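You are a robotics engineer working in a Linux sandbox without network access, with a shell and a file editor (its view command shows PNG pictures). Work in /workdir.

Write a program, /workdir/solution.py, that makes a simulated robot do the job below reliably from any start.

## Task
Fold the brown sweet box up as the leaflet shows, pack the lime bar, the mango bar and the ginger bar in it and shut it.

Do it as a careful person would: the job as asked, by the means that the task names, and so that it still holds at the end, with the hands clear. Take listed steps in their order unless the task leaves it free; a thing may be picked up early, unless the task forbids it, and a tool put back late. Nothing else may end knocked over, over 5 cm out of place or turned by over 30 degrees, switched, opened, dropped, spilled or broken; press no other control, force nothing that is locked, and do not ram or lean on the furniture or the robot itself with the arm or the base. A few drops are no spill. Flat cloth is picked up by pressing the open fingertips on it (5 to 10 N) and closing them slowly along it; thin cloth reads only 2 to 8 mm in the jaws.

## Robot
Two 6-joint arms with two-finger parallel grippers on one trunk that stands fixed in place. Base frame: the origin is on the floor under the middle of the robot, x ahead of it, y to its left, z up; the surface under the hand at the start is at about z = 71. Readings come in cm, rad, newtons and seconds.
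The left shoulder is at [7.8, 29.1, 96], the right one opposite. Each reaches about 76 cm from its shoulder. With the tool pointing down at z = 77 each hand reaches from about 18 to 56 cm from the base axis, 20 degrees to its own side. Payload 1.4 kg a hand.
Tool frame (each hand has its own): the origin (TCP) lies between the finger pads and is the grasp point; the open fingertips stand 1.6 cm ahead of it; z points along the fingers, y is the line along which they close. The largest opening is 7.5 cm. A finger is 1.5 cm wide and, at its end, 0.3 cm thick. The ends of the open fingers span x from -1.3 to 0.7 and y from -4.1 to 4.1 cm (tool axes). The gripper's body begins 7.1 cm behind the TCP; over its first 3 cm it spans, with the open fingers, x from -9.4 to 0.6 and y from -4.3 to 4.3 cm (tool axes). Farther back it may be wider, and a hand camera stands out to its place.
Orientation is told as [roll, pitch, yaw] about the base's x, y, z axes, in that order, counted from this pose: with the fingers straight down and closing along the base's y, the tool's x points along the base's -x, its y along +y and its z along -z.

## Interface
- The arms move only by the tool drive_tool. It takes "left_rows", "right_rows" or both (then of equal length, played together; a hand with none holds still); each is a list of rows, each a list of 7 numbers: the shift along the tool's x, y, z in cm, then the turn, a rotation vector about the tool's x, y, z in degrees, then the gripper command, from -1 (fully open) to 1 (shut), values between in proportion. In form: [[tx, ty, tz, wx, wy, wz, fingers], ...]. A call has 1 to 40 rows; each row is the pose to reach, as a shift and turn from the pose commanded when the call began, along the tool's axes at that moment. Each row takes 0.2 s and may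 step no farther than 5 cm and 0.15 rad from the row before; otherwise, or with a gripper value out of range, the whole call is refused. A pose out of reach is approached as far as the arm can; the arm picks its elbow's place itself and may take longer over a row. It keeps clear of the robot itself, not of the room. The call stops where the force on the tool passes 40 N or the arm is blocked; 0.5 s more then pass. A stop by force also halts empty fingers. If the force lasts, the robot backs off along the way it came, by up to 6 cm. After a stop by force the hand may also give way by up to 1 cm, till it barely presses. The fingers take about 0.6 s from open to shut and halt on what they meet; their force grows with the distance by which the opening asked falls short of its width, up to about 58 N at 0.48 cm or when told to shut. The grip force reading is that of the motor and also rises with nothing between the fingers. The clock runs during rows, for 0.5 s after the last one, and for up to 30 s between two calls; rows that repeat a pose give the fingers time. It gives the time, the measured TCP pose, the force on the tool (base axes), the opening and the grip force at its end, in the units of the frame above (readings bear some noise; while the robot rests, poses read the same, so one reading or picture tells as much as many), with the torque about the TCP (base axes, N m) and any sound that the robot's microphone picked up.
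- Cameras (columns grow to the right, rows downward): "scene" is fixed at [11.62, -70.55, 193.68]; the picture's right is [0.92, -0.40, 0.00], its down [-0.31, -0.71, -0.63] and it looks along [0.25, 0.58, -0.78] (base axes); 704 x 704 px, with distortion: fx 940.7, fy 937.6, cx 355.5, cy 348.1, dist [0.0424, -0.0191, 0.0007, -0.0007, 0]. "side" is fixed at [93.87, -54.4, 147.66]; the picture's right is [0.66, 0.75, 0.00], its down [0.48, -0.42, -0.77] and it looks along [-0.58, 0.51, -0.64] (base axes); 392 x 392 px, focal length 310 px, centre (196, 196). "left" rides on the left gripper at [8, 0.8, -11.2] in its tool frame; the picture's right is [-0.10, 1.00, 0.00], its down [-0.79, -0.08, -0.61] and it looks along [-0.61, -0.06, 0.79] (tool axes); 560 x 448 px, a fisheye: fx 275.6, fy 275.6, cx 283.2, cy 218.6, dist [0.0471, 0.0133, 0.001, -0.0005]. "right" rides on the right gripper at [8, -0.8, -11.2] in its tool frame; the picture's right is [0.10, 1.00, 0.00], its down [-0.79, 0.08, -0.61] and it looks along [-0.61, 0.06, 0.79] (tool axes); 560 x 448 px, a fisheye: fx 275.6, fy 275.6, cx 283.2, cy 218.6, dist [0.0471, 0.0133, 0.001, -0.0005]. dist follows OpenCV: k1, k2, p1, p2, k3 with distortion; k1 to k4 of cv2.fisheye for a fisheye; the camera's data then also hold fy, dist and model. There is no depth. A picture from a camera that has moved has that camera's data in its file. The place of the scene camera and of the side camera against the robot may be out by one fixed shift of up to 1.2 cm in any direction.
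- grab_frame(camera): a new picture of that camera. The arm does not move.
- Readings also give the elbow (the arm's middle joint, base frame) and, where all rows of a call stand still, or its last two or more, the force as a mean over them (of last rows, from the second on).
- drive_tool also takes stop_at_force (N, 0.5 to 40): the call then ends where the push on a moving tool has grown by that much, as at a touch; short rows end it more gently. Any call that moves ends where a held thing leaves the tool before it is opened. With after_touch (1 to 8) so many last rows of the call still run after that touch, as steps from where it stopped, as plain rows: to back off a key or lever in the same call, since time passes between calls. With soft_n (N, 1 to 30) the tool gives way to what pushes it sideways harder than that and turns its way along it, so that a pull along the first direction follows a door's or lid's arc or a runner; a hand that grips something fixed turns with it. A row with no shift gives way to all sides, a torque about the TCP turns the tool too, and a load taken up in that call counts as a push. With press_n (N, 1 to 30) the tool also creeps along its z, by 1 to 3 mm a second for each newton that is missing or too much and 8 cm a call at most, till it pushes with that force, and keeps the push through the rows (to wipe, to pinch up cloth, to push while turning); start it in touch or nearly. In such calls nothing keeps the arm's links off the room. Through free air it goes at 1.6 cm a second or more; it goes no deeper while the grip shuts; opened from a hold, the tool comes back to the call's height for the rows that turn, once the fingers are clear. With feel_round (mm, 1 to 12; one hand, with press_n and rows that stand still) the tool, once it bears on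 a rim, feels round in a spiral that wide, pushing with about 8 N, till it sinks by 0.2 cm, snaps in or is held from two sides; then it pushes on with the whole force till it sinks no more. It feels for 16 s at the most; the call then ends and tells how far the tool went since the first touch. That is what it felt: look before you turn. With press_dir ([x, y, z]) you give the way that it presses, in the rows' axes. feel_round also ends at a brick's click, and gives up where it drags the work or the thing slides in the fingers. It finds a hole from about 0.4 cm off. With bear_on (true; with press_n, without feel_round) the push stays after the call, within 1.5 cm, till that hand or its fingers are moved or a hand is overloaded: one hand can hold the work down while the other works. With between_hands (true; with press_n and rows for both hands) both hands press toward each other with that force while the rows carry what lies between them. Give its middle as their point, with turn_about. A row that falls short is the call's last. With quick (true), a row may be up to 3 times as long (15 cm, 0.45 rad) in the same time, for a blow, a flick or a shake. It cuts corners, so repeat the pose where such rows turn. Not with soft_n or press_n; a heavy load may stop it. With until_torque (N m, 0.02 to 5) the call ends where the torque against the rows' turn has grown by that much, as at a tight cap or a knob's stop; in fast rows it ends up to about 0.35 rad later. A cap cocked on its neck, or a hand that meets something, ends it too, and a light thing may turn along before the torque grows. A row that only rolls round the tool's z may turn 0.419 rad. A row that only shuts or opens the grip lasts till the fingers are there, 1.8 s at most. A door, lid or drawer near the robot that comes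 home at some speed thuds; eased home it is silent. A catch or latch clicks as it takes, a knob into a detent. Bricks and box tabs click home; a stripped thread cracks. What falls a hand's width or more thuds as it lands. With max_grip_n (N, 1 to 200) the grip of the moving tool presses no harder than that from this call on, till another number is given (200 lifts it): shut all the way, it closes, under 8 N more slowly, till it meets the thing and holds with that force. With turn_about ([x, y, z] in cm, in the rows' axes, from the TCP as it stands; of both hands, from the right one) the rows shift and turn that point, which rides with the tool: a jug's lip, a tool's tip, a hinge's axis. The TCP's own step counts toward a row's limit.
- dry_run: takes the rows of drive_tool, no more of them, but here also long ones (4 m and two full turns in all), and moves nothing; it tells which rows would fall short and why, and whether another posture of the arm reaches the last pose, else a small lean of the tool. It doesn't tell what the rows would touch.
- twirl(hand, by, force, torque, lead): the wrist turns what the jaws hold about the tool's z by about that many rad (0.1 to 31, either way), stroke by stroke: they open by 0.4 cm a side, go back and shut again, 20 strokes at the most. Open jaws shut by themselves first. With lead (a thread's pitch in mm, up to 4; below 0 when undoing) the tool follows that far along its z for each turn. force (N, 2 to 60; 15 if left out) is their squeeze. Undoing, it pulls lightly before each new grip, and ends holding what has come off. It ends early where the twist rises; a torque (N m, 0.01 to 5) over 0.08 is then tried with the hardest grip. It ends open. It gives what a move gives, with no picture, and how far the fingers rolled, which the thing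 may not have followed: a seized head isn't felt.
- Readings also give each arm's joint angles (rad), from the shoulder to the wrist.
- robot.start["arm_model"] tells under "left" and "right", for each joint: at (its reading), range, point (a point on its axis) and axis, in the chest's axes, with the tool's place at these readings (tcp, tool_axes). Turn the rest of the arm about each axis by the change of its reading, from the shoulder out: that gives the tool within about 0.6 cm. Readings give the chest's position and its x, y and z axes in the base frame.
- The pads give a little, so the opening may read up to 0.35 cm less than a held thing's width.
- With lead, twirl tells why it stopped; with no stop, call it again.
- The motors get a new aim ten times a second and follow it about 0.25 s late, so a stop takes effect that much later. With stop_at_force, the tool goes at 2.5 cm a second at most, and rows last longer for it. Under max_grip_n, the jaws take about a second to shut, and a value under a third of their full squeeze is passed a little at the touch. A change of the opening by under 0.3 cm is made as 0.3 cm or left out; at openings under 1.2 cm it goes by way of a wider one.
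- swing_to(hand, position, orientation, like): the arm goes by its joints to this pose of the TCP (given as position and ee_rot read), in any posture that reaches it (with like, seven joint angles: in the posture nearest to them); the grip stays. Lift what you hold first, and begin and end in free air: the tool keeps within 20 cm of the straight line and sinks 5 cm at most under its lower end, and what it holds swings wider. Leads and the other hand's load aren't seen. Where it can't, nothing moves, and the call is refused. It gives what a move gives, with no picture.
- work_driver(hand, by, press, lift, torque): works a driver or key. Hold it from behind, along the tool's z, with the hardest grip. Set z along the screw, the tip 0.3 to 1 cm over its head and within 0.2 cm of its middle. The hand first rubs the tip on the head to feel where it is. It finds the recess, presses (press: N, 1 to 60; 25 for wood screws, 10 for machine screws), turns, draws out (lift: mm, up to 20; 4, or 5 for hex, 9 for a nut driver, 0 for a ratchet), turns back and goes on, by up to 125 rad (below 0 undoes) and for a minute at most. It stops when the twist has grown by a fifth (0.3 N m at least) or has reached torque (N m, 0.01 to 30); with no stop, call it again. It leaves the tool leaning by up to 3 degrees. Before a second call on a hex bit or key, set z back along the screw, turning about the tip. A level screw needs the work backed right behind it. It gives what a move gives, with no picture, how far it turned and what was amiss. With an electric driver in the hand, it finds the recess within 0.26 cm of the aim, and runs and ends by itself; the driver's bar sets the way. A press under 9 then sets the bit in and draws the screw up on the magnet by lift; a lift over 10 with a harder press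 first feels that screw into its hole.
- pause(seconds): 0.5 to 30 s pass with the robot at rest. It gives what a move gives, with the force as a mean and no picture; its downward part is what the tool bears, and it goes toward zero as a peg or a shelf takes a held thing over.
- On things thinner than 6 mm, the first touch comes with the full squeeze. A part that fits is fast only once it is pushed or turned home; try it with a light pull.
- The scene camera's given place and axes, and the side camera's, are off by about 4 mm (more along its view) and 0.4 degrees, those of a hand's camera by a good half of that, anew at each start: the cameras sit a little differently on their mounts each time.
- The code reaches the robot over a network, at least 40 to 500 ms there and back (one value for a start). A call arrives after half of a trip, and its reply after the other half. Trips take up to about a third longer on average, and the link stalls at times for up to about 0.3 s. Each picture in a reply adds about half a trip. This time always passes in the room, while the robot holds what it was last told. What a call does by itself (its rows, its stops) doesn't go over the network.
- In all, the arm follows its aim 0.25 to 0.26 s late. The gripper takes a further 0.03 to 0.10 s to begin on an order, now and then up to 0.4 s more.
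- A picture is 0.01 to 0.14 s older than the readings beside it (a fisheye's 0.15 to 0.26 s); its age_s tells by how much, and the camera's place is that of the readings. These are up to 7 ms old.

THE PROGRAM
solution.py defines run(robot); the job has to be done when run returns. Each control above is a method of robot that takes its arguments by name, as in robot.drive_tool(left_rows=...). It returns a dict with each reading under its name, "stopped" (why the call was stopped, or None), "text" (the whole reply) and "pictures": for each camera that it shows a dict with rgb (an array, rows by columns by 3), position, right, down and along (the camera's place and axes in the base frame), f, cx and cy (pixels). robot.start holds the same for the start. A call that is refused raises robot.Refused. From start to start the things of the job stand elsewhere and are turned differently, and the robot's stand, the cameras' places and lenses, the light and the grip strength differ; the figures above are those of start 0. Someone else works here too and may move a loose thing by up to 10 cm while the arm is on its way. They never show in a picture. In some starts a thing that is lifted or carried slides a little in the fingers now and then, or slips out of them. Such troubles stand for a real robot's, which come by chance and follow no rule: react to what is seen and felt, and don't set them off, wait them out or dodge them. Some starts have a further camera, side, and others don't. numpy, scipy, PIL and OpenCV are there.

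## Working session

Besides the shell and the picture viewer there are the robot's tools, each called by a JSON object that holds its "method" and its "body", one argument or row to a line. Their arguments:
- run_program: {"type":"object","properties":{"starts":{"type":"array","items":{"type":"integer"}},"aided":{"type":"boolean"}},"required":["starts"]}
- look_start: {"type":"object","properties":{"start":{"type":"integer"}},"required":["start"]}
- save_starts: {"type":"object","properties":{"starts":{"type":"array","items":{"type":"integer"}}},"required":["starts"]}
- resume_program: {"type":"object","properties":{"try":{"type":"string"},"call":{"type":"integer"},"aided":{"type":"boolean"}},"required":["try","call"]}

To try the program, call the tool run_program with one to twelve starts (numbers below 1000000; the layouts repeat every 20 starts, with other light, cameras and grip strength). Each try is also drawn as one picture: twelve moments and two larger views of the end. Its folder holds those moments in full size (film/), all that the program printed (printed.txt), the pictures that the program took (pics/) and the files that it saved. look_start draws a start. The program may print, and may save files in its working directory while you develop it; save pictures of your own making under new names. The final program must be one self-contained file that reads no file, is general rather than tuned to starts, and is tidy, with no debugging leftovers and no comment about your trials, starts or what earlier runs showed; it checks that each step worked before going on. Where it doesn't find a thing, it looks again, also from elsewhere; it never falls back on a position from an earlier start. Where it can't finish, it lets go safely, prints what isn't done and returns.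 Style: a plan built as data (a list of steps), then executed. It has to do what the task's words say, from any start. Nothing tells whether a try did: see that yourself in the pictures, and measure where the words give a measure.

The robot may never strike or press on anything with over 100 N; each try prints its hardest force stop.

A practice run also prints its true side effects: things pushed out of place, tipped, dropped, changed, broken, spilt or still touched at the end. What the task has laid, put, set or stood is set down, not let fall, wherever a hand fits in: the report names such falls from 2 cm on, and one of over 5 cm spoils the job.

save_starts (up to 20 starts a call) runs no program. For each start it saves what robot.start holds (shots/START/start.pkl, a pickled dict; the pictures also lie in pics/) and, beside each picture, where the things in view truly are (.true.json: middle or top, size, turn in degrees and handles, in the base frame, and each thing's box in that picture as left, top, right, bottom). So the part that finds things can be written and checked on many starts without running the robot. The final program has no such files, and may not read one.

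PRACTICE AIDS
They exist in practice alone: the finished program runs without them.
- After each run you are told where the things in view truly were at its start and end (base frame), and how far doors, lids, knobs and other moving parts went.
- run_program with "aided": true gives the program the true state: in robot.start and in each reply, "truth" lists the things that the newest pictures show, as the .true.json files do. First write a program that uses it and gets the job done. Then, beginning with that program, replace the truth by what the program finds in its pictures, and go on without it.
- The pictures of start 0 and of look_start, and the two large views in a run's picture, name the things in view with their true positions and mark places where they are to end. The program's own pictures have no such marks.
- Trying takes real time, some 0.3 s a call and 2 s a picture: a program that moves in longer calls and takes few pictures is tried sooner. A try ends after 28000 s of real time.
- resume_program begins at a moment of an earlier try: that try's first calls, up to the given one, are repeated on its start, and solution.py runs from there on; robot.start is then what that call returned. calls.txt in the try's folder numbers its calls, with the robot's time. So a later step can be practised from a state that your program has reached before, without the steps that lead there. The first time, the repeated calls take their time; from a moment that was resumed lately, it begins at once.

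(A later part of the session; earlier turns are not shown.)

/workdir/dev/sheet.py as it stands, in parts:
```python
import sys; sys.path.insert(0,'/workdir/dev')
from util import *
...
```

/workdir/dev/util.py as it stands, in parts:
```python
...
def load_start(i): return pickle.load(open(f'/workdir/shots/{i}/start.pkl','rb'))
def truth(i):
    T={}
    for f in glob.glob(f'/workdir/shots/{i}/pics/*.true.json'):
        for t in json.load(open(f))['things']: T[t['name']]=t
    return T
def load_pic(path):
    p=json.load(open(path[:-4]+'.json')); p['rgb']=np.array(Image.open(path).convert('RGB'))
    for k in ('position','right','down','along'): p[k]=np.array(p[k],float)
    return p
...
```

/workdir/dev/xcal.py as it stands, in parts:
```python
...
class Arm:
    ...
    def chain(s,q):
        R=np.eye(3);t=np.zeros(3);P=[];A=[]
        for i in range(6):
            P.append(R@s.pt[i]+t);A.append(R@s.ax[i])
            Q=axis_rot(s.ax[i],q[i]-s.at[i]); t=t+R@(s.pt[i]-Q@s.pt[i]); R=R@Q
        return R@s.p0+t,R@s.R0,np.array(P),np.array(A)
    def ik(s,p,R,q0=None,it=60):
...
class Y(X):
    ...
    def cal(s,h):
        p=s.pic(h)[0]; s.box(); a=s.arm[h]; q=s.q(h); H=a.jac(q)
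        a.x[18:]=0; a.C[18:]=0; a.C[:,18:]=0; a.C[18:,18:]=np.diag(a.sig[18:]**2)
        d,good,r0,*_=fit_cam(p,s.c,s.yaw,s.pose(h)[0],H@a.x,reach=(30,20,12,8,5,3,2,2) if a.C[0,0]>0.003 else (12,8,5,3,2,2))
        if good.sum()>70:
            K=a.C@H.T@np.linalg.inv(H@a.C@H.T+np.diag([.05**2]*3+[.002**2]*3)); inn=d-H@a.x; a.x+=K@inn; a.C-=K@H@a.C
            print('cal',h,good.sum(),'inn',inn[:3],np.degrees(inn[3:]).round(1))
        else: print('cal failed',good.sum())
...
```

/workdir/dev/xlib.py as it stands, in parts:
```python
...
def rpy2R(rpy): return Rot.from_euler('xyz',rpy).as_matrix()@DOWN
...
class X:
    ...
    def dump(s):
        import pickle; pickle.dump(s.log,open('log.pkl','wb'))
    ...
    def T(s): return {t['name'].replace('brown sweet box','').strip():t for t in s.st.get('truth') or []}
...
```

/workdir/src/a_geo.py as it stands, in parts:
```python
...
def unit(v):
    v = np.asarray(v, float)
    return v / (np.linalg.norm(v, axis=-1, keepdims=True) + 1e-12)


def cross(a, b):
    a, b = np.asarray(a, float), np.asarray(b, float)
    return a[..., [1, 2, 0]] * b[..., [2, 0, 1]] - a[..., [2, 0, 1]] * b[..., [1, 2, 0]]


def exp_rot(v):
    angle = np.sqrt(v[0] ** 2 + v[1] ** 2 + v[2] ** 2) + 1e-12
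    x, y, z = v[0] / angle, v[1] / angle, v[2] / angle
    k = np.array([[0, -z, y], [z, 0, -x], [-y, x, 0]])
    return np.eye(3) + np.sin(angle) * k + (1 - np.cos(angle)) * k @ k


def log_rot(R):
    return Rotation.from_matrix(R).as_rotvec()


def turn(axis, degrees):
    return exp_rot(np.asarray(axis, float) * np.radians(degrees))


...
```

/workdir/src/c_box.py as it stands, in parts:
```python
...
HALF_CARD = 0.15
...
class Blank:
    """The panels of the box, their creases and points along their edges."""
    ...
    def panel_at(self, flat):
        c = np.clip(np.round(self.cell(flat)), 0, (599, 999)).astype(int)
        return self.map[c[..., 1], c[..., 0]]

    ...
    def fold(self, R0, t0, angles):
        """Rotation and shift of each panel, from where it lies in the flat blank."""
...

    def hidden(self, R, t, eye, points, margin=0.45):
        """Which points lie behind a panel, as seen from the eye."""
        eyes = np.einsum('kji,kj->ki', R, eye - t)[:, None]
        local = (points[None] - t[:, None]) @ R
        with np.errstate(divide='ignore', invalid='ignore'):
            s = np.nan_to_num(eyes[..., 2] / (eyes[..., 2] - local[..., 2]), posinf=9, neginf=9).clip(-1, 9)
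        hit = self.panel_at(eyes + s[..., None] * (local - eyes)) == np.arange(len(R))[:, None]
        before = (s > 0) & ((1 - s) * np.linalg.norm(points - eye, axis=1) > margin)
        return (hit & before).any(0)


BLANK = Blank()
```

View /workdir/v/a.png

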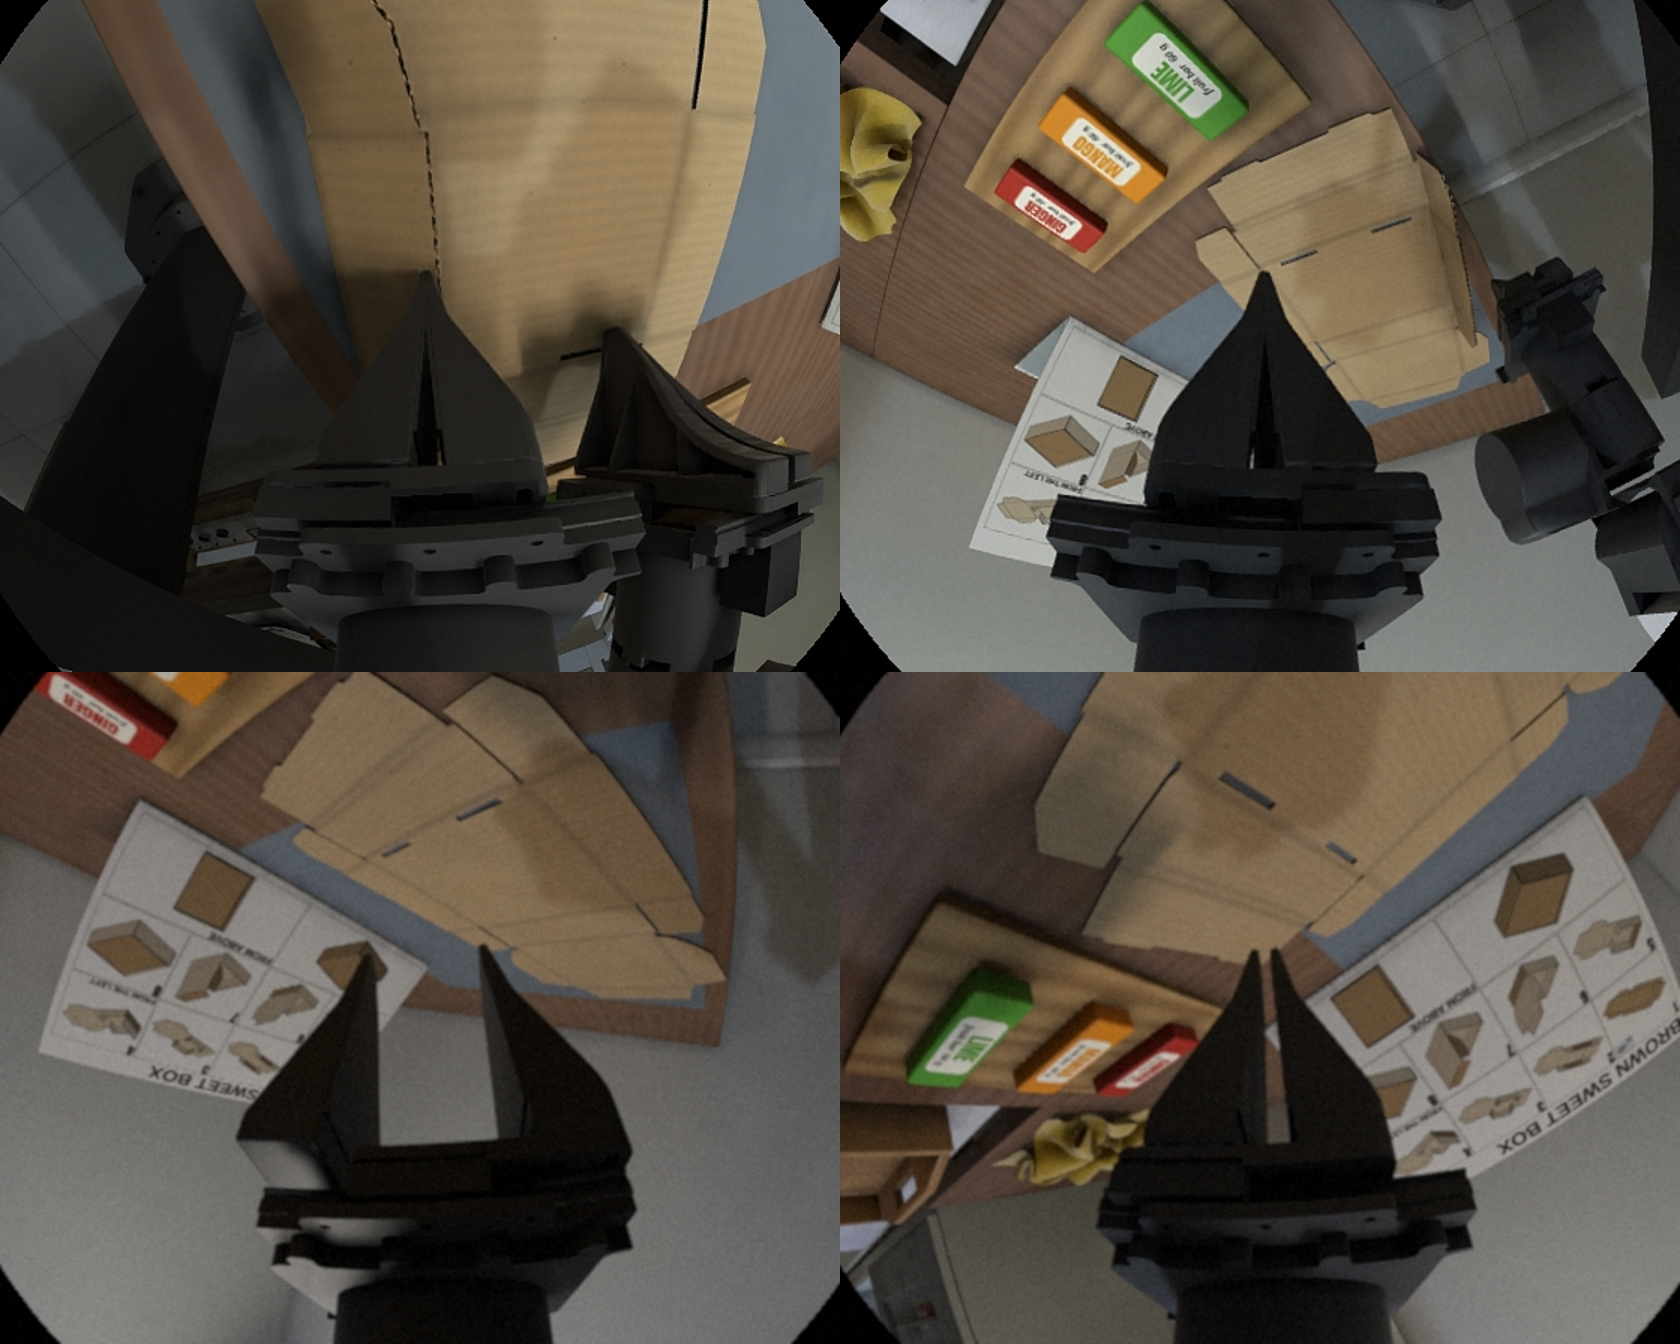

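```bash
cd /workdir; python3 - <<'E'
s=open('src/c_box.py').read()
i=s.index("    def hidden(self"); j=s.index("BLANK = Blank()")
s=s[:i]+'''    def depth(self, R, t, points, skip):
        """How far ahead of each point the ray from the origin to it first meets a panel."""
        eyes = -np.einsum('kji,kj->ki', R, t)[:, None]
        local = (points[None] - t[:, None]) @ R
        across = eyes[..., 2] - local[..., 2]
        s = (eyes[..., 2] / np.where(np.abs(across) < 1e-6, 1e-6, across)).clip(-1, 9)
        number = np.arange(len(R))[:, None]
        hit = (self.panel_at(eyes + s[..., None] * (local - eyes)) == number) & (s > 0) & (number != skip)
        return np.where(hit, (1 - s) * np.linalg.norm(points, axis=1), -np.inf).max(0)


'''+s[j:]
open('src/c_box.py','w').write(s)
E
cat > src/d_fit.py <<'E'


# ---------------------------------------------------------------- fitting the box to a picture

class View:
    """A picture of a hand camera. Points are given in the camera's axes."""

    def __init__(self, picture):
        self.picture = picture
        self.rgb = cv2.GaussianBlur(picture['rgb'].astype(np.float32), (0, 0), 0.7)
        red, green, blue = cv2.split(cv2.GaussianBlur(self.rgb, (0, 0), 0.8) + 3)
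        warm, yellow = np.log(red / green), np.log(green / blue)
        card = (warm > 0.02) & (warm < 0.42) & (yellow > 0.17) & (yellow > 0.95 * warm)
        level = np.percentile(red[card], 70) if card.sum() > 2000 else 150
        blocked = (red < 0.42 * level) & (yellow + warm < 0.4) | (red < 0.2 * level)
        self.card = (card & (red > 0.2 * level)).astype(np.float32)
        self.free = 1 - blocked.astype(np.float32)
        self.tan = (self.rgb[..., 1] - 0.55 * self.rgb[..., 2]).clip(0) + 0.06 * level

    def project(self, points):
        p, k = self.picture, self.picture['dist']
        radius = np.hypot(points[..., 0], points[..., 1]) + 1e-9
        angle = np.arctan2(radius, points[..., 2]).clip(0, 1.45)
        a2 = angle * angle
        scale = angle * (1 + a2 * (k[0] + a2 * (k[1] + a2 * (k[2] + a2 * k[3])))) / radius
        return points[..., :2] * scale[..., None] * (p['f'], p.get('fy', p['f'])) + (p['cx'], p['cy'])

    @staticmethod
    def read(image, pixels):
        flat = pixels.reshape(len(pixels), -1, 2).astype(np.float32)
        return cv2.remap(image, flat, None, cv2.INTER_LINEAR).reshape(pixels.shape[:-1])


class Edges:
    """The edges of the box that a view should show, each as a step from card to something darker."""

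    def __init__(self, view, R0, t0, angles, panels=None):
        B = BLANK
        R, t = B.fold(R0, t0, angles)
        pick = np.arange(len(B.owner)) if panels is None else np.flatnonzero(panels[B.owner])
        owner, crease = B.owner[pick], B.crease[pick]
        middle = np.einsum('nij,nj->ni', R[owner], B.points[pick]) + t[owner]
        out = np.einsum('nij,nj->ni', R[owner], B.normals[pick])
        ray = unit(middle)
        face = R[owner, :, 2] * -np.sign((R[owner, :, 2] * ray).sum(1))[:, None]
        along = cross(out, face)
        aside = unit(cross(ray, along))
        aside *= np.sign((aside * (out - 0.05 * face)).sum(1))[:, None]
        face_seen, cut_seen = (aside * out).sum(1), -(aside * face).sum(1) * ~crease
        near = middle + HALF_CARD * np.where(crease[:, None], aside, face)
        far = middle - HALF_CARD * face
        ahead = B.depth(R, t, np.vstack([near - 0.1 * aside, near + 0.4 * aside, far + 0.15 * aside]),
                        np.r_[owner, np.where(crease, -1, owner), owner]).reshape(3, -1)
        outline = np.isinf(ahead[1])
        first = (ahead[0] < 0.3) & (face_seen > 0.08) & (outline | (cut_seen > 0.25) & (ahead[1] < 0.3))
        second = (cut_seen > 0.4) & np.isfinite(ahead[2]) & (ahead[2] < -0.3)
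        keep = np.r_[np.flatnonzero(first), np.flatnonzero(second)]
        points, aside = np.vstack([near[first], far[second]]), np.vstack([aside[first], -aside[second]])
        pixels = view.project(points)
        inside = (np.abs(pixels - (280, 224)) < (274, 218)).all(1) & (unit(points)[:, 2] > 0.5)
        self.outline = np.r_[outline[first], np.zeros(second.sum(), bool)][inside]
        self.edge = np.r_[B.edge[pick][first], 200 + B.edge[pick][second]][inside]
        keep, aside = keep[inside], aside[inside]
        self.points, self.pixels, self.owner, self.aside = points[inside], pixels[inside], owner[keep], aside
        self.along = (view.project(self.points + 0.02 * along[keep]) - self.pixels) / 0.02
        self.normal = unit(self.along[:, ::-1] * (1, -1))
        scale = ((view.project(self.points + 0.02 * aside) - self.pixels) * self.normal).sum(1) / 0.02
        self.normal *= np.sign(scale)[:, None]
        self.scale = np.abs(scale)
        self.weight = np.minimum(1, np.linalg.norm(self.along, axis=1) / 8)
        self.view, self.R, self.t = view, R, t

    def jacobian(self):
        """Pixels across each edge for a shift and a turn of the box, in its axes, and for each crease."""
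        B, R, t = BLANK, self.R, self.t
        force = self.aside * self.scale[:, None]
        axes = np.einsum('kij,kj->ki', R, B.axis)[1:]
        pivots = (np.einsum('kij,kj->ki', R, B.pivot) + t)[1:]
        moment = cross(self.points, force)
        creases = (moment @ axes.T - force @ cross(axes, pivots).T) * B.below[1:, self.owner].T
        return np.hstack([force @ R[0], cross(self.points - t[0], force) @ R[0], creases])

    def search(self, reach, count=4):
        """The strongest steps across each edge: their offsets and strengths, and whether the edge is in sight."""
        view, offsets = self.view, np.arange(-2 * reach - 6, 2 * reach + 11) / 2
        line = self.pixels[:, None] + offsets[:, None] * self.normal[:, None]
        tan = sum(view.read(view.tan, line + k * self.along[:, None]) for k in (-0.2, -0.1, 0, 0.1, 0.2))
        card, free = view.read(view.card, line), view.read(view.free, line)
        inner, outer = tan[:, 3:-11], tan[:, 7:-7]
        step = (inner - outer) / (inner + outer + 1e-3)
        rise = inner - outer
        before, here, after = rise[:, :-2], rise[:, 1:-1], rise[:, 2:]
        strength = ((step[:, 1:-1] - 0.025) / 0.09).clip(0, 1.3) * (here >= before) * (here > after)
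        strength *= card[:, 1:-15] * np.maximum(free[:, 15:-1], free[:, 12:-4])
        place = offsets[6:-10] + 0.25 * (before - after) / np.minimum(before - 2 * here + after, -1e-6)
        best = np.argsort(-strength * (1 - 0.3 * np.abs(offsets[6:-10]) / reach), 1)[:, :count]
        middle = 2 * reach + 6
        in_sight = free[:, middle - 5] * np.maximum(free[:, middle + 9], free[:, middle + 6]) > 0.5
        strength = np.take_along_axis(strength, best, 1)
        return np.take_along_axis(place, best, 1) * (strength > 0), strength, in_sight

    def support(self, width=1.3):
        """How well the picture bears out each edge, from 0 to 1, and whether it is in sight."""
        if len(self.pixels) == 0:
            return np.zeros(0), np.zeros(0, bool)
        place, strength, in_sight = self.search(4, 2)
        return (strength.clip(0, 1) * np.exp(-0.5 * (place / width) ** 2)).max(1), in_sight

    def score(self, width=1.3):
        support, in_sight = self.support(width)
        return float((self.weight * in_sight * (support - np.where(self.outline, 0.4, 0.25))).sum())


class Fit:
    """The box in a view. Its unknowns are a shift, a turn and the creases' angles, counted from a first guess."""

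    def __init__(self, view, R0, t0, angles, spread):
        self.view, self.R0, self.t0, self.angles0 = view, R0, t0, angles
        self.spread, self.prior = spread, np.linalg.inv(spread)
        self.x = np.zeros(len(spread))
        self.information = np.zeros_like(spread)

    def state(self, x=None):
        x = self.x if x is None else x
        return self.R0 @ exp_rot(x[3:6]), self.t0 + self.R0 @ x[:3], self.angles0 + np.r_[0, np.degrees(x[6:])]

    def edges(self, x=None, panels=None):
        return Edges(self.view, *self.state(x), panels)

    def refine(self, spread, panels=None, tries=1):
        """Pulls the edges onto the steps that lie within the given spread, from several beginnings."""
        edges = self.edges(panels=panels)
        if len(edges.pixels) < 10:
            return
        J = edges.jacobian()
        wide = np.sqrt(np.einsum('ni,ij,nj->n', J, spread, J))
        place, strength, _ = edges.search(int(np.clip(2.5 * np.percentile(wide, 85), 4, 40)))
        share = edges.weight / (1 + np.bincount(edges.edge)[edges.edge] / 5)
        noise = 0.25 + 0.015 * edges.scale
        d = np.random.default_rng(0).standard_normal((tries, len(spread))) @ np.linalg.cholesky(spread).T
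        d[0] = 0
        first = np.clip(np.median(wide) / (2 if tries > 1 else 1), 1.5, 7)
        for width in np.r_[np.geomspace(first, 1.0, 7), 0.8]:
            miss = place - (d @ J.T)[..., None]
            liking = strength * np.exp(-0.5 * (miss / width) ** 2)
            miss = np.take_along_axis(miss, liking.argmax(2)[..., None], 2)[..., 0]
            liking = liking.max(2).clip(0, 1)
            w = liking * share / (noise ** 2 + (width - 0.8) ** 2)
            information = (J.T * w[:, None]) @ J
            pull = (w * miss) @ J - (self.x + d) @ self.prior
            d += np.linalg.solve(information + self.prior, pull[..., None])[..., 0]
        cost = np.einsum('mi,ij,mj->m', self.x + d, self.prior, self.x + d)
        best = np.argmax(liking @ edges.weight - 0.5 * cost)
        self.x, self.information = self.x + d[best], information[best]

    def left_over(self):
        return np.linalg.inv(self.information + self.prior)

    def swing(self, panel):
        """Tries all likely angles of one crease."""
        k = 5 + panel
        sigma, trials = np.sqrt(self.spread[k, k]), []
        for angle in np.radians(np.arange(-15, 180, 1.5) - self.angles0[panel]):
            if abs(angle) < 4 * sigma:
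                x = self.x.copy()
                x[k] = angle
                trials.append((self.edges(x, BLANK.below[panel]).score(1.8) - 0.3 * (angle / sigma) ** 2, angle))
        self.x[k] = max(trials, default=(0, 0))[1]

    def places(self):
        """The likeliest places of the box on the table, far round the first guess."""
        edges = self.edges()
        R, t, angles = self.state()
        flat_R, flat_t = BLANK.fold(np.eye(3), np.zeros(3), angles)
        pick = np.flatnonzero(~BLANK.crease | (angles[BLANK.owner] > 30))[::3]
        owner = BLANK.owner[pick]
        points = np.einsum('nij,nj->ni', flat_R[owner], BLANK.points[pick]) + flat_t[owner]
        along = np.einsum('nij,nj->ni', flat_R[owner], cross(EZ, BLANK.normals[pick]))
        shifts = np.array([(x, y, 0) for x in np.arange(-14, 14.1) for y in np.arange(-14, 14.1)])
        tan, found = cv2.GaussianBlur(self.view.tan * (0.7 + 0.3 * self.view.card), (0, 0), 1.5), []
        for yaw in np.arange(-44, 45, 4.0):
            Q = R @ turn(EZ, yaw)
            aside = unit(cross(points @ Q.T + t, along @ Q.T))
            aside *= np.sign((aside * (np.einsum('nij,nj->ni', flat_R[owner], BLANK.normals[pick]) @ Q.T)).sum(1))[:, None]
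            outline = np.isinf(BLANK.depth(Q @ flat_R, flat_t @ Q.T + t, points @ Q.T + t + 0.8 * aside, -1))
            where = (points @ Q.T)[outline] + (t + shifts @ R.T)[:, None]
            inner, outer = (self.view.project(where + k * aside[outline]) for k in (-0.8, 0.8))
            a, b = self.view.read(tan, inner), self.view.read(tan, outer)
            step = np.tanh(8 * (a - b) / (a + b + 1e-3))
            in_sight = self.view.read(self.view.free, inner) * self.view.read(self.view.free, outer)
            score = (in_sight * (np.minimum(step, self.view.read(self.view.card, inner)) - 0.3)).sum(1)
            found += [(score[i], np.r_[shifts[i], 0, 0, np.radians(yaw)]) for i in np.argsort(-score)[:3]]
        best = []
        for _, x in sorted(found, key=lambda item: -item[0]):
            if len(best) < 4 and all(np.abs((x - y) * (1, 1, 1, 1, 1, 16)).max() > 1.5 for y in best):
                best.append(x)
        return best

    def solve(self):
        """Fits the panels that are well known first, then finds the others. Gives the share of the outline seen."""
        loose = [i for i in range(1, len(BLANK.names)) if self.spread[5 + i, 5 + i] > np.radians(4) ** 2]
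        firm = ~BLANK.below[loose].any(0)
        self.refine(self.spread, firm, tries=40)
        if loose:
            self.refine(4 * self.left_over(), firm)
        for panel in loose + (loose if len(loose) > 1 else []):
            self.swing(panel)
        near = self.left_over() * 4
        near = np.linalg.inv(np.linalg.inv(near) + np.diag([0] * 6 + [np.radians(2.5) ** -2] * (len(near) - 6)))
        self.refine(near, tries=12)
        self.refine(self.left_over())
        edges = self.edges()
        support, in_sight = edges.support()
        weight = edges.weight * in_sight * edges.outline
        self.seen, self.share = weight.sum(), (weight * support).sum() / (weight.sum() + 5)
        self.merit = (weight * (support - 0.4)).sum()
        return self
E
cat > dev/lib.py <<'E'
import sys,glob,json,pickle,time,os
sys.path.insert(0,'/workdir/dev')
from util import *
for f in sorted(glob.glob('/workdir/src/*.py')): exec(compile(open(f).read(),f,'exec'))
np.set_printoptions(precision=2,suppress=True,linewidth=170)
def draw(fit,s=1.5,text=''):
    e=fit.edges(); im=cv2.resize(fit.view.picture['rgb'],None,fx=s,fy=s,interpolation=cv2.INTER_CUBIC)
    sup,ins=e.support()
    for u,a,b,o in zip(e.pixels,sup,ins,e.outline):
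        c=(0,0,255) if not b else ((0,255,0) if o else (0,255,255)) if a>0.4 else ((255,0,0) if o else (255,0,255))
        cv2.circle(im,tuple(int(v) for v in ((u+0.5)*s-0.5)*16),24,c,-1,cv2.LINE_AA,4)
    cv2.putText(im,text,(5,im.shape[0]-10),0,0.55,(255,255,0),1,cv2.LINE_AA); return im
def sheet(ims,n,out='/workdir/v/a.png'):
    ims=list(ims); ims+=[ims[0]*0]*(-len(ims)%n)
    Image.fromarray(np.vstack([np.hstack(ims[k:k+n]) for k in range(0,len(ims),n)])).save(out)
def camR(p):
    u,_,v=np.linalg.svd(np.column_stack([p['right'],p['down'],p['along']])); return u@v
def loose_prior(Rb,tb,sp=1.2,sr=0.06):
    # camera error about a point 14 cm ahead of it
    c=Rb.T@(np.array([0,0,14.])-tb); M=np.eye(6); M[:3,3:]=np.array([cross(c,e) for e in np.eye(3)]).T
    S=np.eye(20)*np.radians(0.3)**2; S[:6,:6]=M@np.diag([sp**2]*3+[sr**2]*3)@M.T; return S
E
cat > /tmp/t.py <<'E'
exec(open('/workdir/dev/lib.py').read())
ims=[]
for i in range(20):
    p=load_start(i)['pictures']['left']; T=truth(i)['brown sweet box']; v=View(p); Rc=camR(p); t0=time.time()
    Rb=Rc.T; tb=Rc.T@(np.array([46,16,73.15])-p['position'])
    f0=Fit(v,Rb,tb,np.zeros(15),loose_prior(Rb,tb)); c=[]
    for x in f0.places():
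        R,t,a=f0.state(np.r_[x,np.zeros(14)]); c.append(Fit(v,R,t,a,loose_prior(R,t)).solve())
    f=max(c,key=lambda f:f.merit); R,t,a=f.state(); W=Rc@R
    print(i,[(round(k.merit),round(k.share,2)) for k in c],Rc@t+p['position']-T['centre'],np.degrees(log_rot(W@turn(EZ,-T['yaw']))),round(time.time()-t0,1))
    ims.append(draw(f,1,str(i)))
sheet(ims[:9],3)
E
python3 /tmp/t.py
```

```text
0 [(78, np.float64(0.85)), (78, np.float64(0.85)), (78, np.float64(0.85)), (79, np.float64(0.85))] [0.91 1.41 0.34] [ 0.99 -2.05  3.4 ] 0.4
1 [(99, np.float64(0.95)), (99, np.float64(0.95)), (99, np.float64(0.95)), (97, np.float64(0.94))] [ 1.26 -1.4   0.91] [-0.7  -4.07 -2.52] 0.4
2 [(102, np.float64(0.94)), (102, np.float64(0.94)), (101, np.float64(0.94)), (102, np.float64(0.94))] [-0.63  0.72 -0.03] [0.35 0.8  1.78] 0.4
3 [(78, np.float64(0.88)), (79, np.float64(0.89)), (78, np.float64(0.89)), (78, np.float64(0.88))] [ 0.12 -0.96 -0.18] [-1.3  -0.32 -0.48] 0.4
4 [(99, np.float64(0.95)), (99, np.float64(0.95)), (98, np.float64(0.95)), (-36, np.float64(0.16))] [ 0.23 -0.27 -0.31] [ 0.23  0.64 -1.46] 0.4
5 [(76, np.float64(0.9)), (76, np.float64(0.9)), (76, np.float64(0.9)), (9, np.float64(0.45))] [1.21 0.07 0.39] [ 1.48 -1.63 -1.05] 0.4
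6 [(96, np.float64(0.95)), (96, np.float64(0.94)), (96, np.float64(0.94)), (96, np.float64(0.94))] [ 0.04  0.24 -0.25] [ 1.53  0.37 -1.81] 0.4
7 [(82, np.float64(0.92)), (82, np.float64(0.92)), (82, np.float64(0.92)), (-34, np.float64(0.18))] [-0.21 -1.85 -0.38] [-2.59  0.86 -1.87] 0.4
8 [(113, np.float64(0.96)), (113, np.float64(0.96)), (111, np.float64(0.95)), (113, np.float64(0.96))] [ 0.66  0.47 -0.13] [ 1.57 -0.69 -1.55] 0.4
9 [(93, np.float64(0.92)), (93, np.float64(0.92)), (93, np.float64(0.92)), (-39, np.float64(0.15))] [-0.43  0.06  0.22] [-0.47  1.02  0.04] 0.4
10 [(111, np.float64(0.95)), (111, np.float64(0.95)), (111, np.float64(0.95)), (-27, np.float64(0.25))] [ 0.81 -0.92  0.26] [-0.8  -2.43  0.4 ] 0.4
11 [(94, np.float64(0.91)), (94, np.float64(0.91)), (94, np.float64(0.9)), (93, np.float64(0.9))] [ 1.16 -0.01  1.1 ] [ 0.85 -2.51 -0.18] 0.4
12 [(89, np.float64(0.94)), (89, np.float64(0.94)), (-30, np.float64(0.2)), (89, np.float64(0.93))] [-0.34 -0.44 -0.63] [-1.15  1.35 -0.88] 0.5
13 [(89, np.float64(0.93)), (89, np.float64(0.93)), (89, np.float64(0.93)), (88, np.float64(0.92))] [ 0.63 -0.93 -0.31] [-0.58 -0.88 -2.39] 0.4
14 [(87, np.float64(0.92)), (87, np.float64(0.92)), (87, np.float64(0.92)), (86, np.float64(0.91))] [-0.59 -0.01 -0.34] [ 0.16  1.41 -1.06] 0.4
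15 [(76, np.float64(0.92)), (76, np.float64(0.92)), (76, np.float64(0.92)), (74, np.float64(0.91))] [ 2.33 -1.06  1.46] [-0.64 -4.48  0.94] 0.4
16 [(109, np.float64(0.92)), (109, np.float64(0.92)), (109, np.float64(0.92)), (109, np.float64(0.92))] [-1.41  0.78 -0.09] [ 1.6   3.92 -2.52] 0.4
17 [(94, np.float64(0.95)), (94, np.float64(0.95)), (94, np.float64(0.95)), (94, np.float64(0.95))] [ 0.16 -1.41  0.05] [-3.14 -0.37  0.67] 0.6
18 [(104, np.float64(0.95)), (104, np.float64(0.95)), (104, np.float64(0.94)), (104, np.float64(0.94))] [-0.69  0.31 -0.66] [ 1.08  2.63 -0.97] 0.5
19 [(80, np.float64(0.93)), (80, np.float64(0.93)), (-38, np.float64(0.15)), (67, np.float64(0.84))] [-1.2  -0.03 -1.39] [ 0.45  3.45 -1.6 ] 0.6
```

```bash
cd /workdir; cat > /tmp/t.py <<'E'
exec(open('/workdir/dev/lib.py').read())
import types; old=types.ModuleType('o'); exec(open('dev/xlib.py').read()+open('dev/xcal.py').read(),old.__dict__)
out={}; ims=[]
for st in (2,7,10):
    S=load_start(st); a=old.Arm(S,'left'); T=truth(st)['brown sweet box']
    p0=S['pictures']['left']; Rt=old.rpy2R(S['left_ee_rot']); Rm=Rt.T@camR(p0); tm=Rt.T@(p0['position']-S['left_position']); print(tm,Rm.T)
    D=[]; q=a.at
    for f in sorted(glob.glob(f'runs/022_start{st}/pics/*left.png')):
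        p=load_pic(f); Rc=camR(p); R=Rc@Rm.T; pos=p['position']-R@tm
        best=min((a.ik(pos,R,q0,200) for q0 in (q,a.at,a.at*[1,1,1,0,1,1])),key=lambda r:r[1]); q=best[0]
        v=View(p); Rb=Rc.T@turn(EZ,T['yaw']); tb=Rc.T@(np.array([*T['centre'][:2],73.15])-p['position'])
        fit=Fit(v,Rb,tb,np.zeros(15),loose_prior(Rb,tb,1.0,0.04)).solve()
        if fit.share<0.75:
            f0=Fit(v,Rb,tb,np.zeros(15),loose_prior(Rb,tb))
            for x in f0.places():
                R_,t,an=f0.state(np.r_[x,np.zeros(14)]); g=Fit(v,R_,t,an,loose_prior(R_,t)).solve()
                if g.merit>fit.merit: fit=g
            print('  wide',f,fit.share)
        Rf,tf,_=fit.state(); C=fit.left_over()[:6,:6]
        D.append(dict(q=q,R=R,pos=pos,Rf=Rf,tf=tf,C=C,share=fit.share,ik=best[1],f=f))
        if st==7: ims.append(draw(fit,1,f'{len(D)} {fit.share:.2f} {fit.seen:.0f}'))
    print(st,np.array([d['share'] for d in D]),max(d['ik'] for d in D),np.median([np.sqrt(np.diag(d['C'])) for d in D],0)*[1,1,1,57,57,57])
    out[st]=(D,Rm,tm)
pickle.dump(out,open('/tmp/cal.pkl','wb')); sheet(ims[3:12],3)
E
python3 /tmp/t.py
```

```text
[  7.93   0.71 -11.13] [[-0.1   1.   -0.  ]
 [-0.79 -0.08 -0.61]
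 [-0.61 -0.06  0.79]]
2 [0.94 0.95 0.94 0.92 0.96 0.95 0.93 0.95 0.93 0.92 0.92 0.95 0.94 0.93 0.93 0.93 0.94 0.95 0.95 0.94 0.96 0.91 0.94 0.92 0.95 0.89 0.95] 0.0029543889648395373 [0.02 0.02 0.03 0.11 0.12 0.06]
[  7.9    0.68 -11.13] [[-0.1   1.   -0.  ]
 [-0.79 -0.08 -0.61]
 [-0.61 -0.06  0.79]]
7 [0.92 0.94 0.94 0.94 0.94 0.93 0.9  0.93 0.9  0.92 0.94 0.92 0.91 0.95 0.94 0.94 0.93 0.94 0.94 0.93 0.88 0.95 0.9  0.93 0.91 0.96 0.9 ] 0.0028415597910812474 [0.01 0.01 0.02 0.11 0.12 0.05]
[  7.95   0.71 -11.13] [[-0.1   1.   -0.  ]
 [-0.79 -0.08 -0.61]
 [-0.61 -0.06  0.79]]
10 [0.95 0.94 0.94 0.92 0.94 0.95 0.93 0.9  0.95 0.94 0.94 0.95 0.89 0.95 0.94 0.92 0.94 0.93 0.9  0.93 0.95 0.9  0.91 0.93 0.93 0.91 0.94] 0.0006745474875656601 [0.01 0.02 0.03 0.11 0.15 0.06]
```

View /workdir/v/a.png

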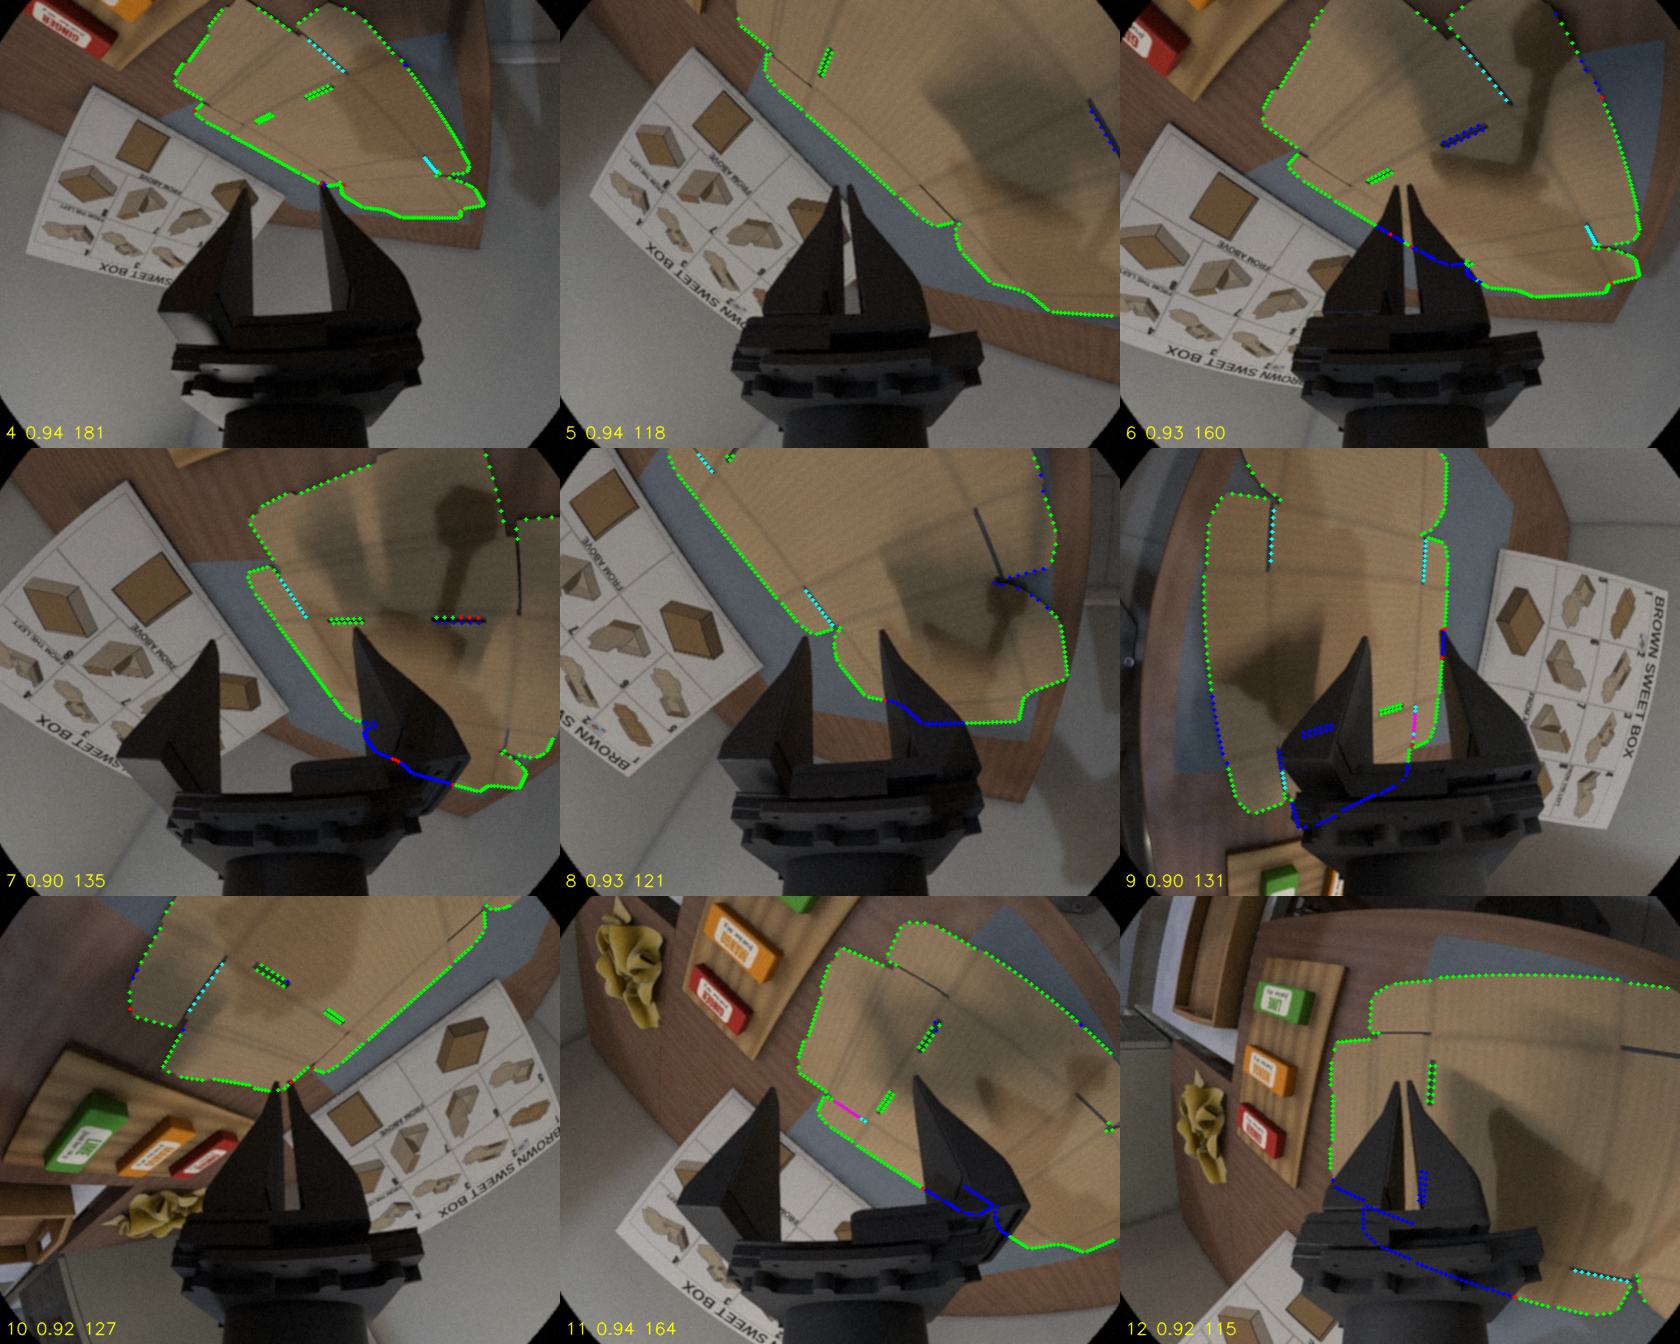

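```bash
cd /workdir; cat > /tmp/t2.py <<'E'
exec(open('/workdir/dev/lib.py').read())
import types; old=types.ModuleType('o'); exec(open('dev/xlib.py').read()+open('dev/xcal.py').read(),old.__dict__)
from scipy.optimize import least_squares
out=pickle.load(open('/tmp/cal.pkl','rb'))
def grav(a,q):
    p,R,P,A=a.chain(q); coms=[(P[1]+P[2])/2,(P[2]+P[3])/2,(P[3]+P[4])/2,(P[4]+P[5])/2,P[5]+0.3*(p-P[5])-1.5*R[:,0]]; m=[1.47,0.98,0.47,0.40,0.7]
    return np.array([sum(mm*np.cross(c-P[j],[0,0,-0.0981])@A[j] for k,(c,mm) in enumerate(zip(coms,m)) if k+1>=j) for j in range(6)])
for st,(D,Rm,tm) in out.items():
    S=load_start(st); a=old.Arm(S,'left'); T=truth(st)['brown sweet box']
    for k,d in enumerate(D):
        d['g']=grav(a,d['q']); d['dir']=np.sign(d['q']-D[max(k-1,0)]['q']); d['n']=a.chain(d['q'])[:2]
    def res(x,mode,show=False):
        Rb=turn(EZ,T['yaw'])@exp_rot(x[3:6]); tb=np.array([*T['centre'][:2],73.15])+x[:3]; r=[]; J=[]
        for d in D:
            dq=x[6:12].copy()
            if 's' in mode: dq+=x[18:24]*d['g']
            if 'b' in mode: dq+=x[24:30]*np.tanh(d['g']/0.1)
            if 'd' in mode: dq+=x[30:36]*d['dir']
            if 'l' in mode: dq+=x[36:42]*(d['q']-a.at)
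            p,R,P,A=a.chain(d['q']+dq)
            Rc=R@exp_rot(x[15:18])@Rm; tc=p+R@(tm+x[12:15])
            Rc2=Rb@d['Rf'].T; tc2=tb-Rc2@d['tf']; E=Rc2@Rc.T; tip=p+1.6*R[:,2]
            e=np.r_[tc2+E@(tip-tc)-tip,log_rot(E)]; r.append(e*[10,10,10,300,300,300])
            J.append(np.linalg.solve(np.vstack([np.cross(A,tip-P).T,A.T]),e))
        if show: return np.array(r)/[10,10,10,300/57.3,300/57.3,300/57.3],np.degrees(J)
        return np.r_[np.ravel(r),x/np.r_[[.3]*2,.1,.002,.002,.02,[.1]*6,[.3]*3,[.006]*3,[.02]*6,[.02]*18]]
    for mode in ('','s','sb','sd','sl','sbdl'):
        x=least_squares(res,np.zeros(42),args=(mode,)).x; r,J=res(x,mode,True)
        print(st,mode.ljust(5),'rms',r.std(0),'joint',J.std(0))
        if mode in('s','sbdl'): print('    off',np.degrees(x[6:12]),'mount',x[12:15],np.degrees(x[15:18]),'\n    sag',np.degrees(x[18:24]),'box',x[:3]); 
        if mode=='sbdl': print('    b',np.degrees(x[24:30]),'d',np.degrees(x[30:36]),'l',x[36:42]*100)
    print('g range',np.min([d['g'] for d in D],0),np.max([d['g'] for d in D],0))
E
python3 /tmp/t2.py
```

```text
2       rms [0.1  0.08 0.1  0.18 0.29 0.16] joint [0.15 0.34 0.57 0.65 0.19 0.23]
2 s     rms [0.08 0.08 0.09 0.17 0.2  0.16] joint [0.15 0.32 0.52 0.56 0.19 0.2 ]
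    off [-0.07 -0.9  -0.1  -0.32 -0.65 -2.22] mount [-0.29 -0.13  0.3 ] [-0.25 -0.2   0.04] 
    sag [ 0.    0.07  0.    0.62  0.05 -0.22] box [0.06 0.02 0.03]
2 sb    rms [0.07 0.07 0.09 0.16 0.21 0.15] joint [0.15 0.32 0.53 0.58 0.2  0.21]
2 sd    rms [0.08 0.06 0.09 0.17 0.19 0.12] joint [0.13 0.3  0.52 0.56 0.19 0.21]
2 sl    rms [0.08 0.08 0.09 0.16 0.21 0.14] joint [0.15 0.31 0.52 0.57 0.19 0.21]
2 sbdl  rms [0.07 0.06 0.08 0.16 0.2  0.12] joint [0.12 0.3  0.51 0.57 0.19 0.21]
    off [-0.05 -0.23 -0.6  -0.2  -0.65 -2.24] mount [-0.3  -0.15  0.29] [-0.25 -0.22  0.05] 
    sag [-0.    0.    0.07  0.1   0.07 -0.03] box [0.12 0.01 0.02]
    b [-0.   -0.01 -0.02  0.14  0.08 -0.27] d [-0.13 -0.02 -0.03 -0.08 -0.05  0.  ] l [ 0.19  0.89  0.19 -0.25  0.31 -0.04]
g range [ 0.    5.68  3.96 -0.4  -0.39 -0.01] [ 0.   12.41  5.35  1.29  0.39  0.01]
7       rms [0.07 0.08 0.06 0.14 0.27 0.13] joint [0.15 0.25 0.46 0.51 0.18 0.16]
7 s     rms [0.06 0.07 0.05 0.11 0.19 0.12] joint [0.14 0.2  0.39 0.43 0.16 0.16]
    off [ 0.5  -0.8  -0.08  1.1   2.42  2.4 ] mount [ 0.06 -0.03  0.11] [-0.06  0.05 -0.  ] 
    sag [-0.    0.05  0.05  0.56  0.39  0.03] box [-0.53  0.18  0.04]
7 sb    rms [0.06 0.07 0.05 0.11 0.18 0.12] joint [0.14 0.21 0.39 0.41 0.16 0.16]
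7 sd    rms [0.06 0.05 0.05 0.1  0.19 0.09] joint [0.12 0.19 0.38 0.42 0.16 0.15]
7 sl    rms [0.05 0.07 0.06 0.1  0.18 0.11] joint [0.14 0.18 0.37 0.42 0.15 0.14]
7 sbdl  rms [0.05 0.05 0.05 0.1  0.17 0.08] joint [0.11 0.17 0.37 0.4  0.15 0.14]
    off [ 0.53 -0.89 -0.89  1.3   2.45  2.4 ] mount [ 0.07 -0.02  0.08] [-0.05  0.06 -0.  ] 
    sag [0.   0.09 0.11 0.21 0.08 0.08] box [-0.4   0.13  0.06]
    b [ 0.   -0.04 -0.04  0.16  0.08  0.83] d [-0.11 -0.04 -0.03 -0.02  0.01 -0.  ] l [ 0.04 -0.02  0.62 -0.11 -0.11 -0.11]
g range [ 0.    6.36  4.05 -0.2  -0.41 -0.01] [ 0.   12.76  5.38  1.24  0.42  0.01]
10       rms [0.11 0.09 0.07 0.21 0.23 0.11] joint [0.16 0.25 0.4  0.44 0.15 0.19]
10 s     rms [0.07 0.08 0.06 0.18 0.19 0.11] joint [0.15 0.26 0.42 0.41 0.15 0.17]
    off [-0.46 -0.53  0.58  2.23 -0.22  0.05] mount [-0.05  0.13 -0.03] [ 0.1   0.06 -0.04] 
    sag [ 0.    0.03  0.    0.61 -0.02 -0.19] box [-1.15  0.28  0.  ]
10 sb    rms [0.07 0.08 0.06 0.18 0.19 0.11] joint [0.15 0.26 0.42 0.41 0.15 0.18]
10 sd    rms [0.06 0.06 0.05 0.18 0.19 0.09] joint [0.12 0.25 0.41 0.41 0.15 0.17]
10 sl    rms [0.07 0.08 0.05 0.18 0.18 0.12] joint [0.15 0.25 0.41 0.41 0.15 0.18]
10 sbdl  rms [0.06 0.06 0.05 0.18 0.18 0.09] joint [0.12 0.26 0.41 0.4  0.15 0.17]
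    off [-0.47 -0.44 -0.45  2.55 -0.2   0.06] mount [-0.04  0.13 -0.01] [ 0.07  0.02 -0.04] 
    sag [-0.    0.05  0.1   0.49 -0.07 -0.03] box [-1.02  0.24 -0.02]
    b [-0.   -0.02 -0.02  0.04  0.1  -0.33] d [-0.1  -0.01  0.01  0.03  0.03 -0.07] l [-0.05  0.33  0.84  0.27  0.16  0.11]
g range [ 0.    7.97  3.53 -0.45 -0.39 -0.01] [ 0.   12.45  5.49  1.02  0.4   0.01]
```

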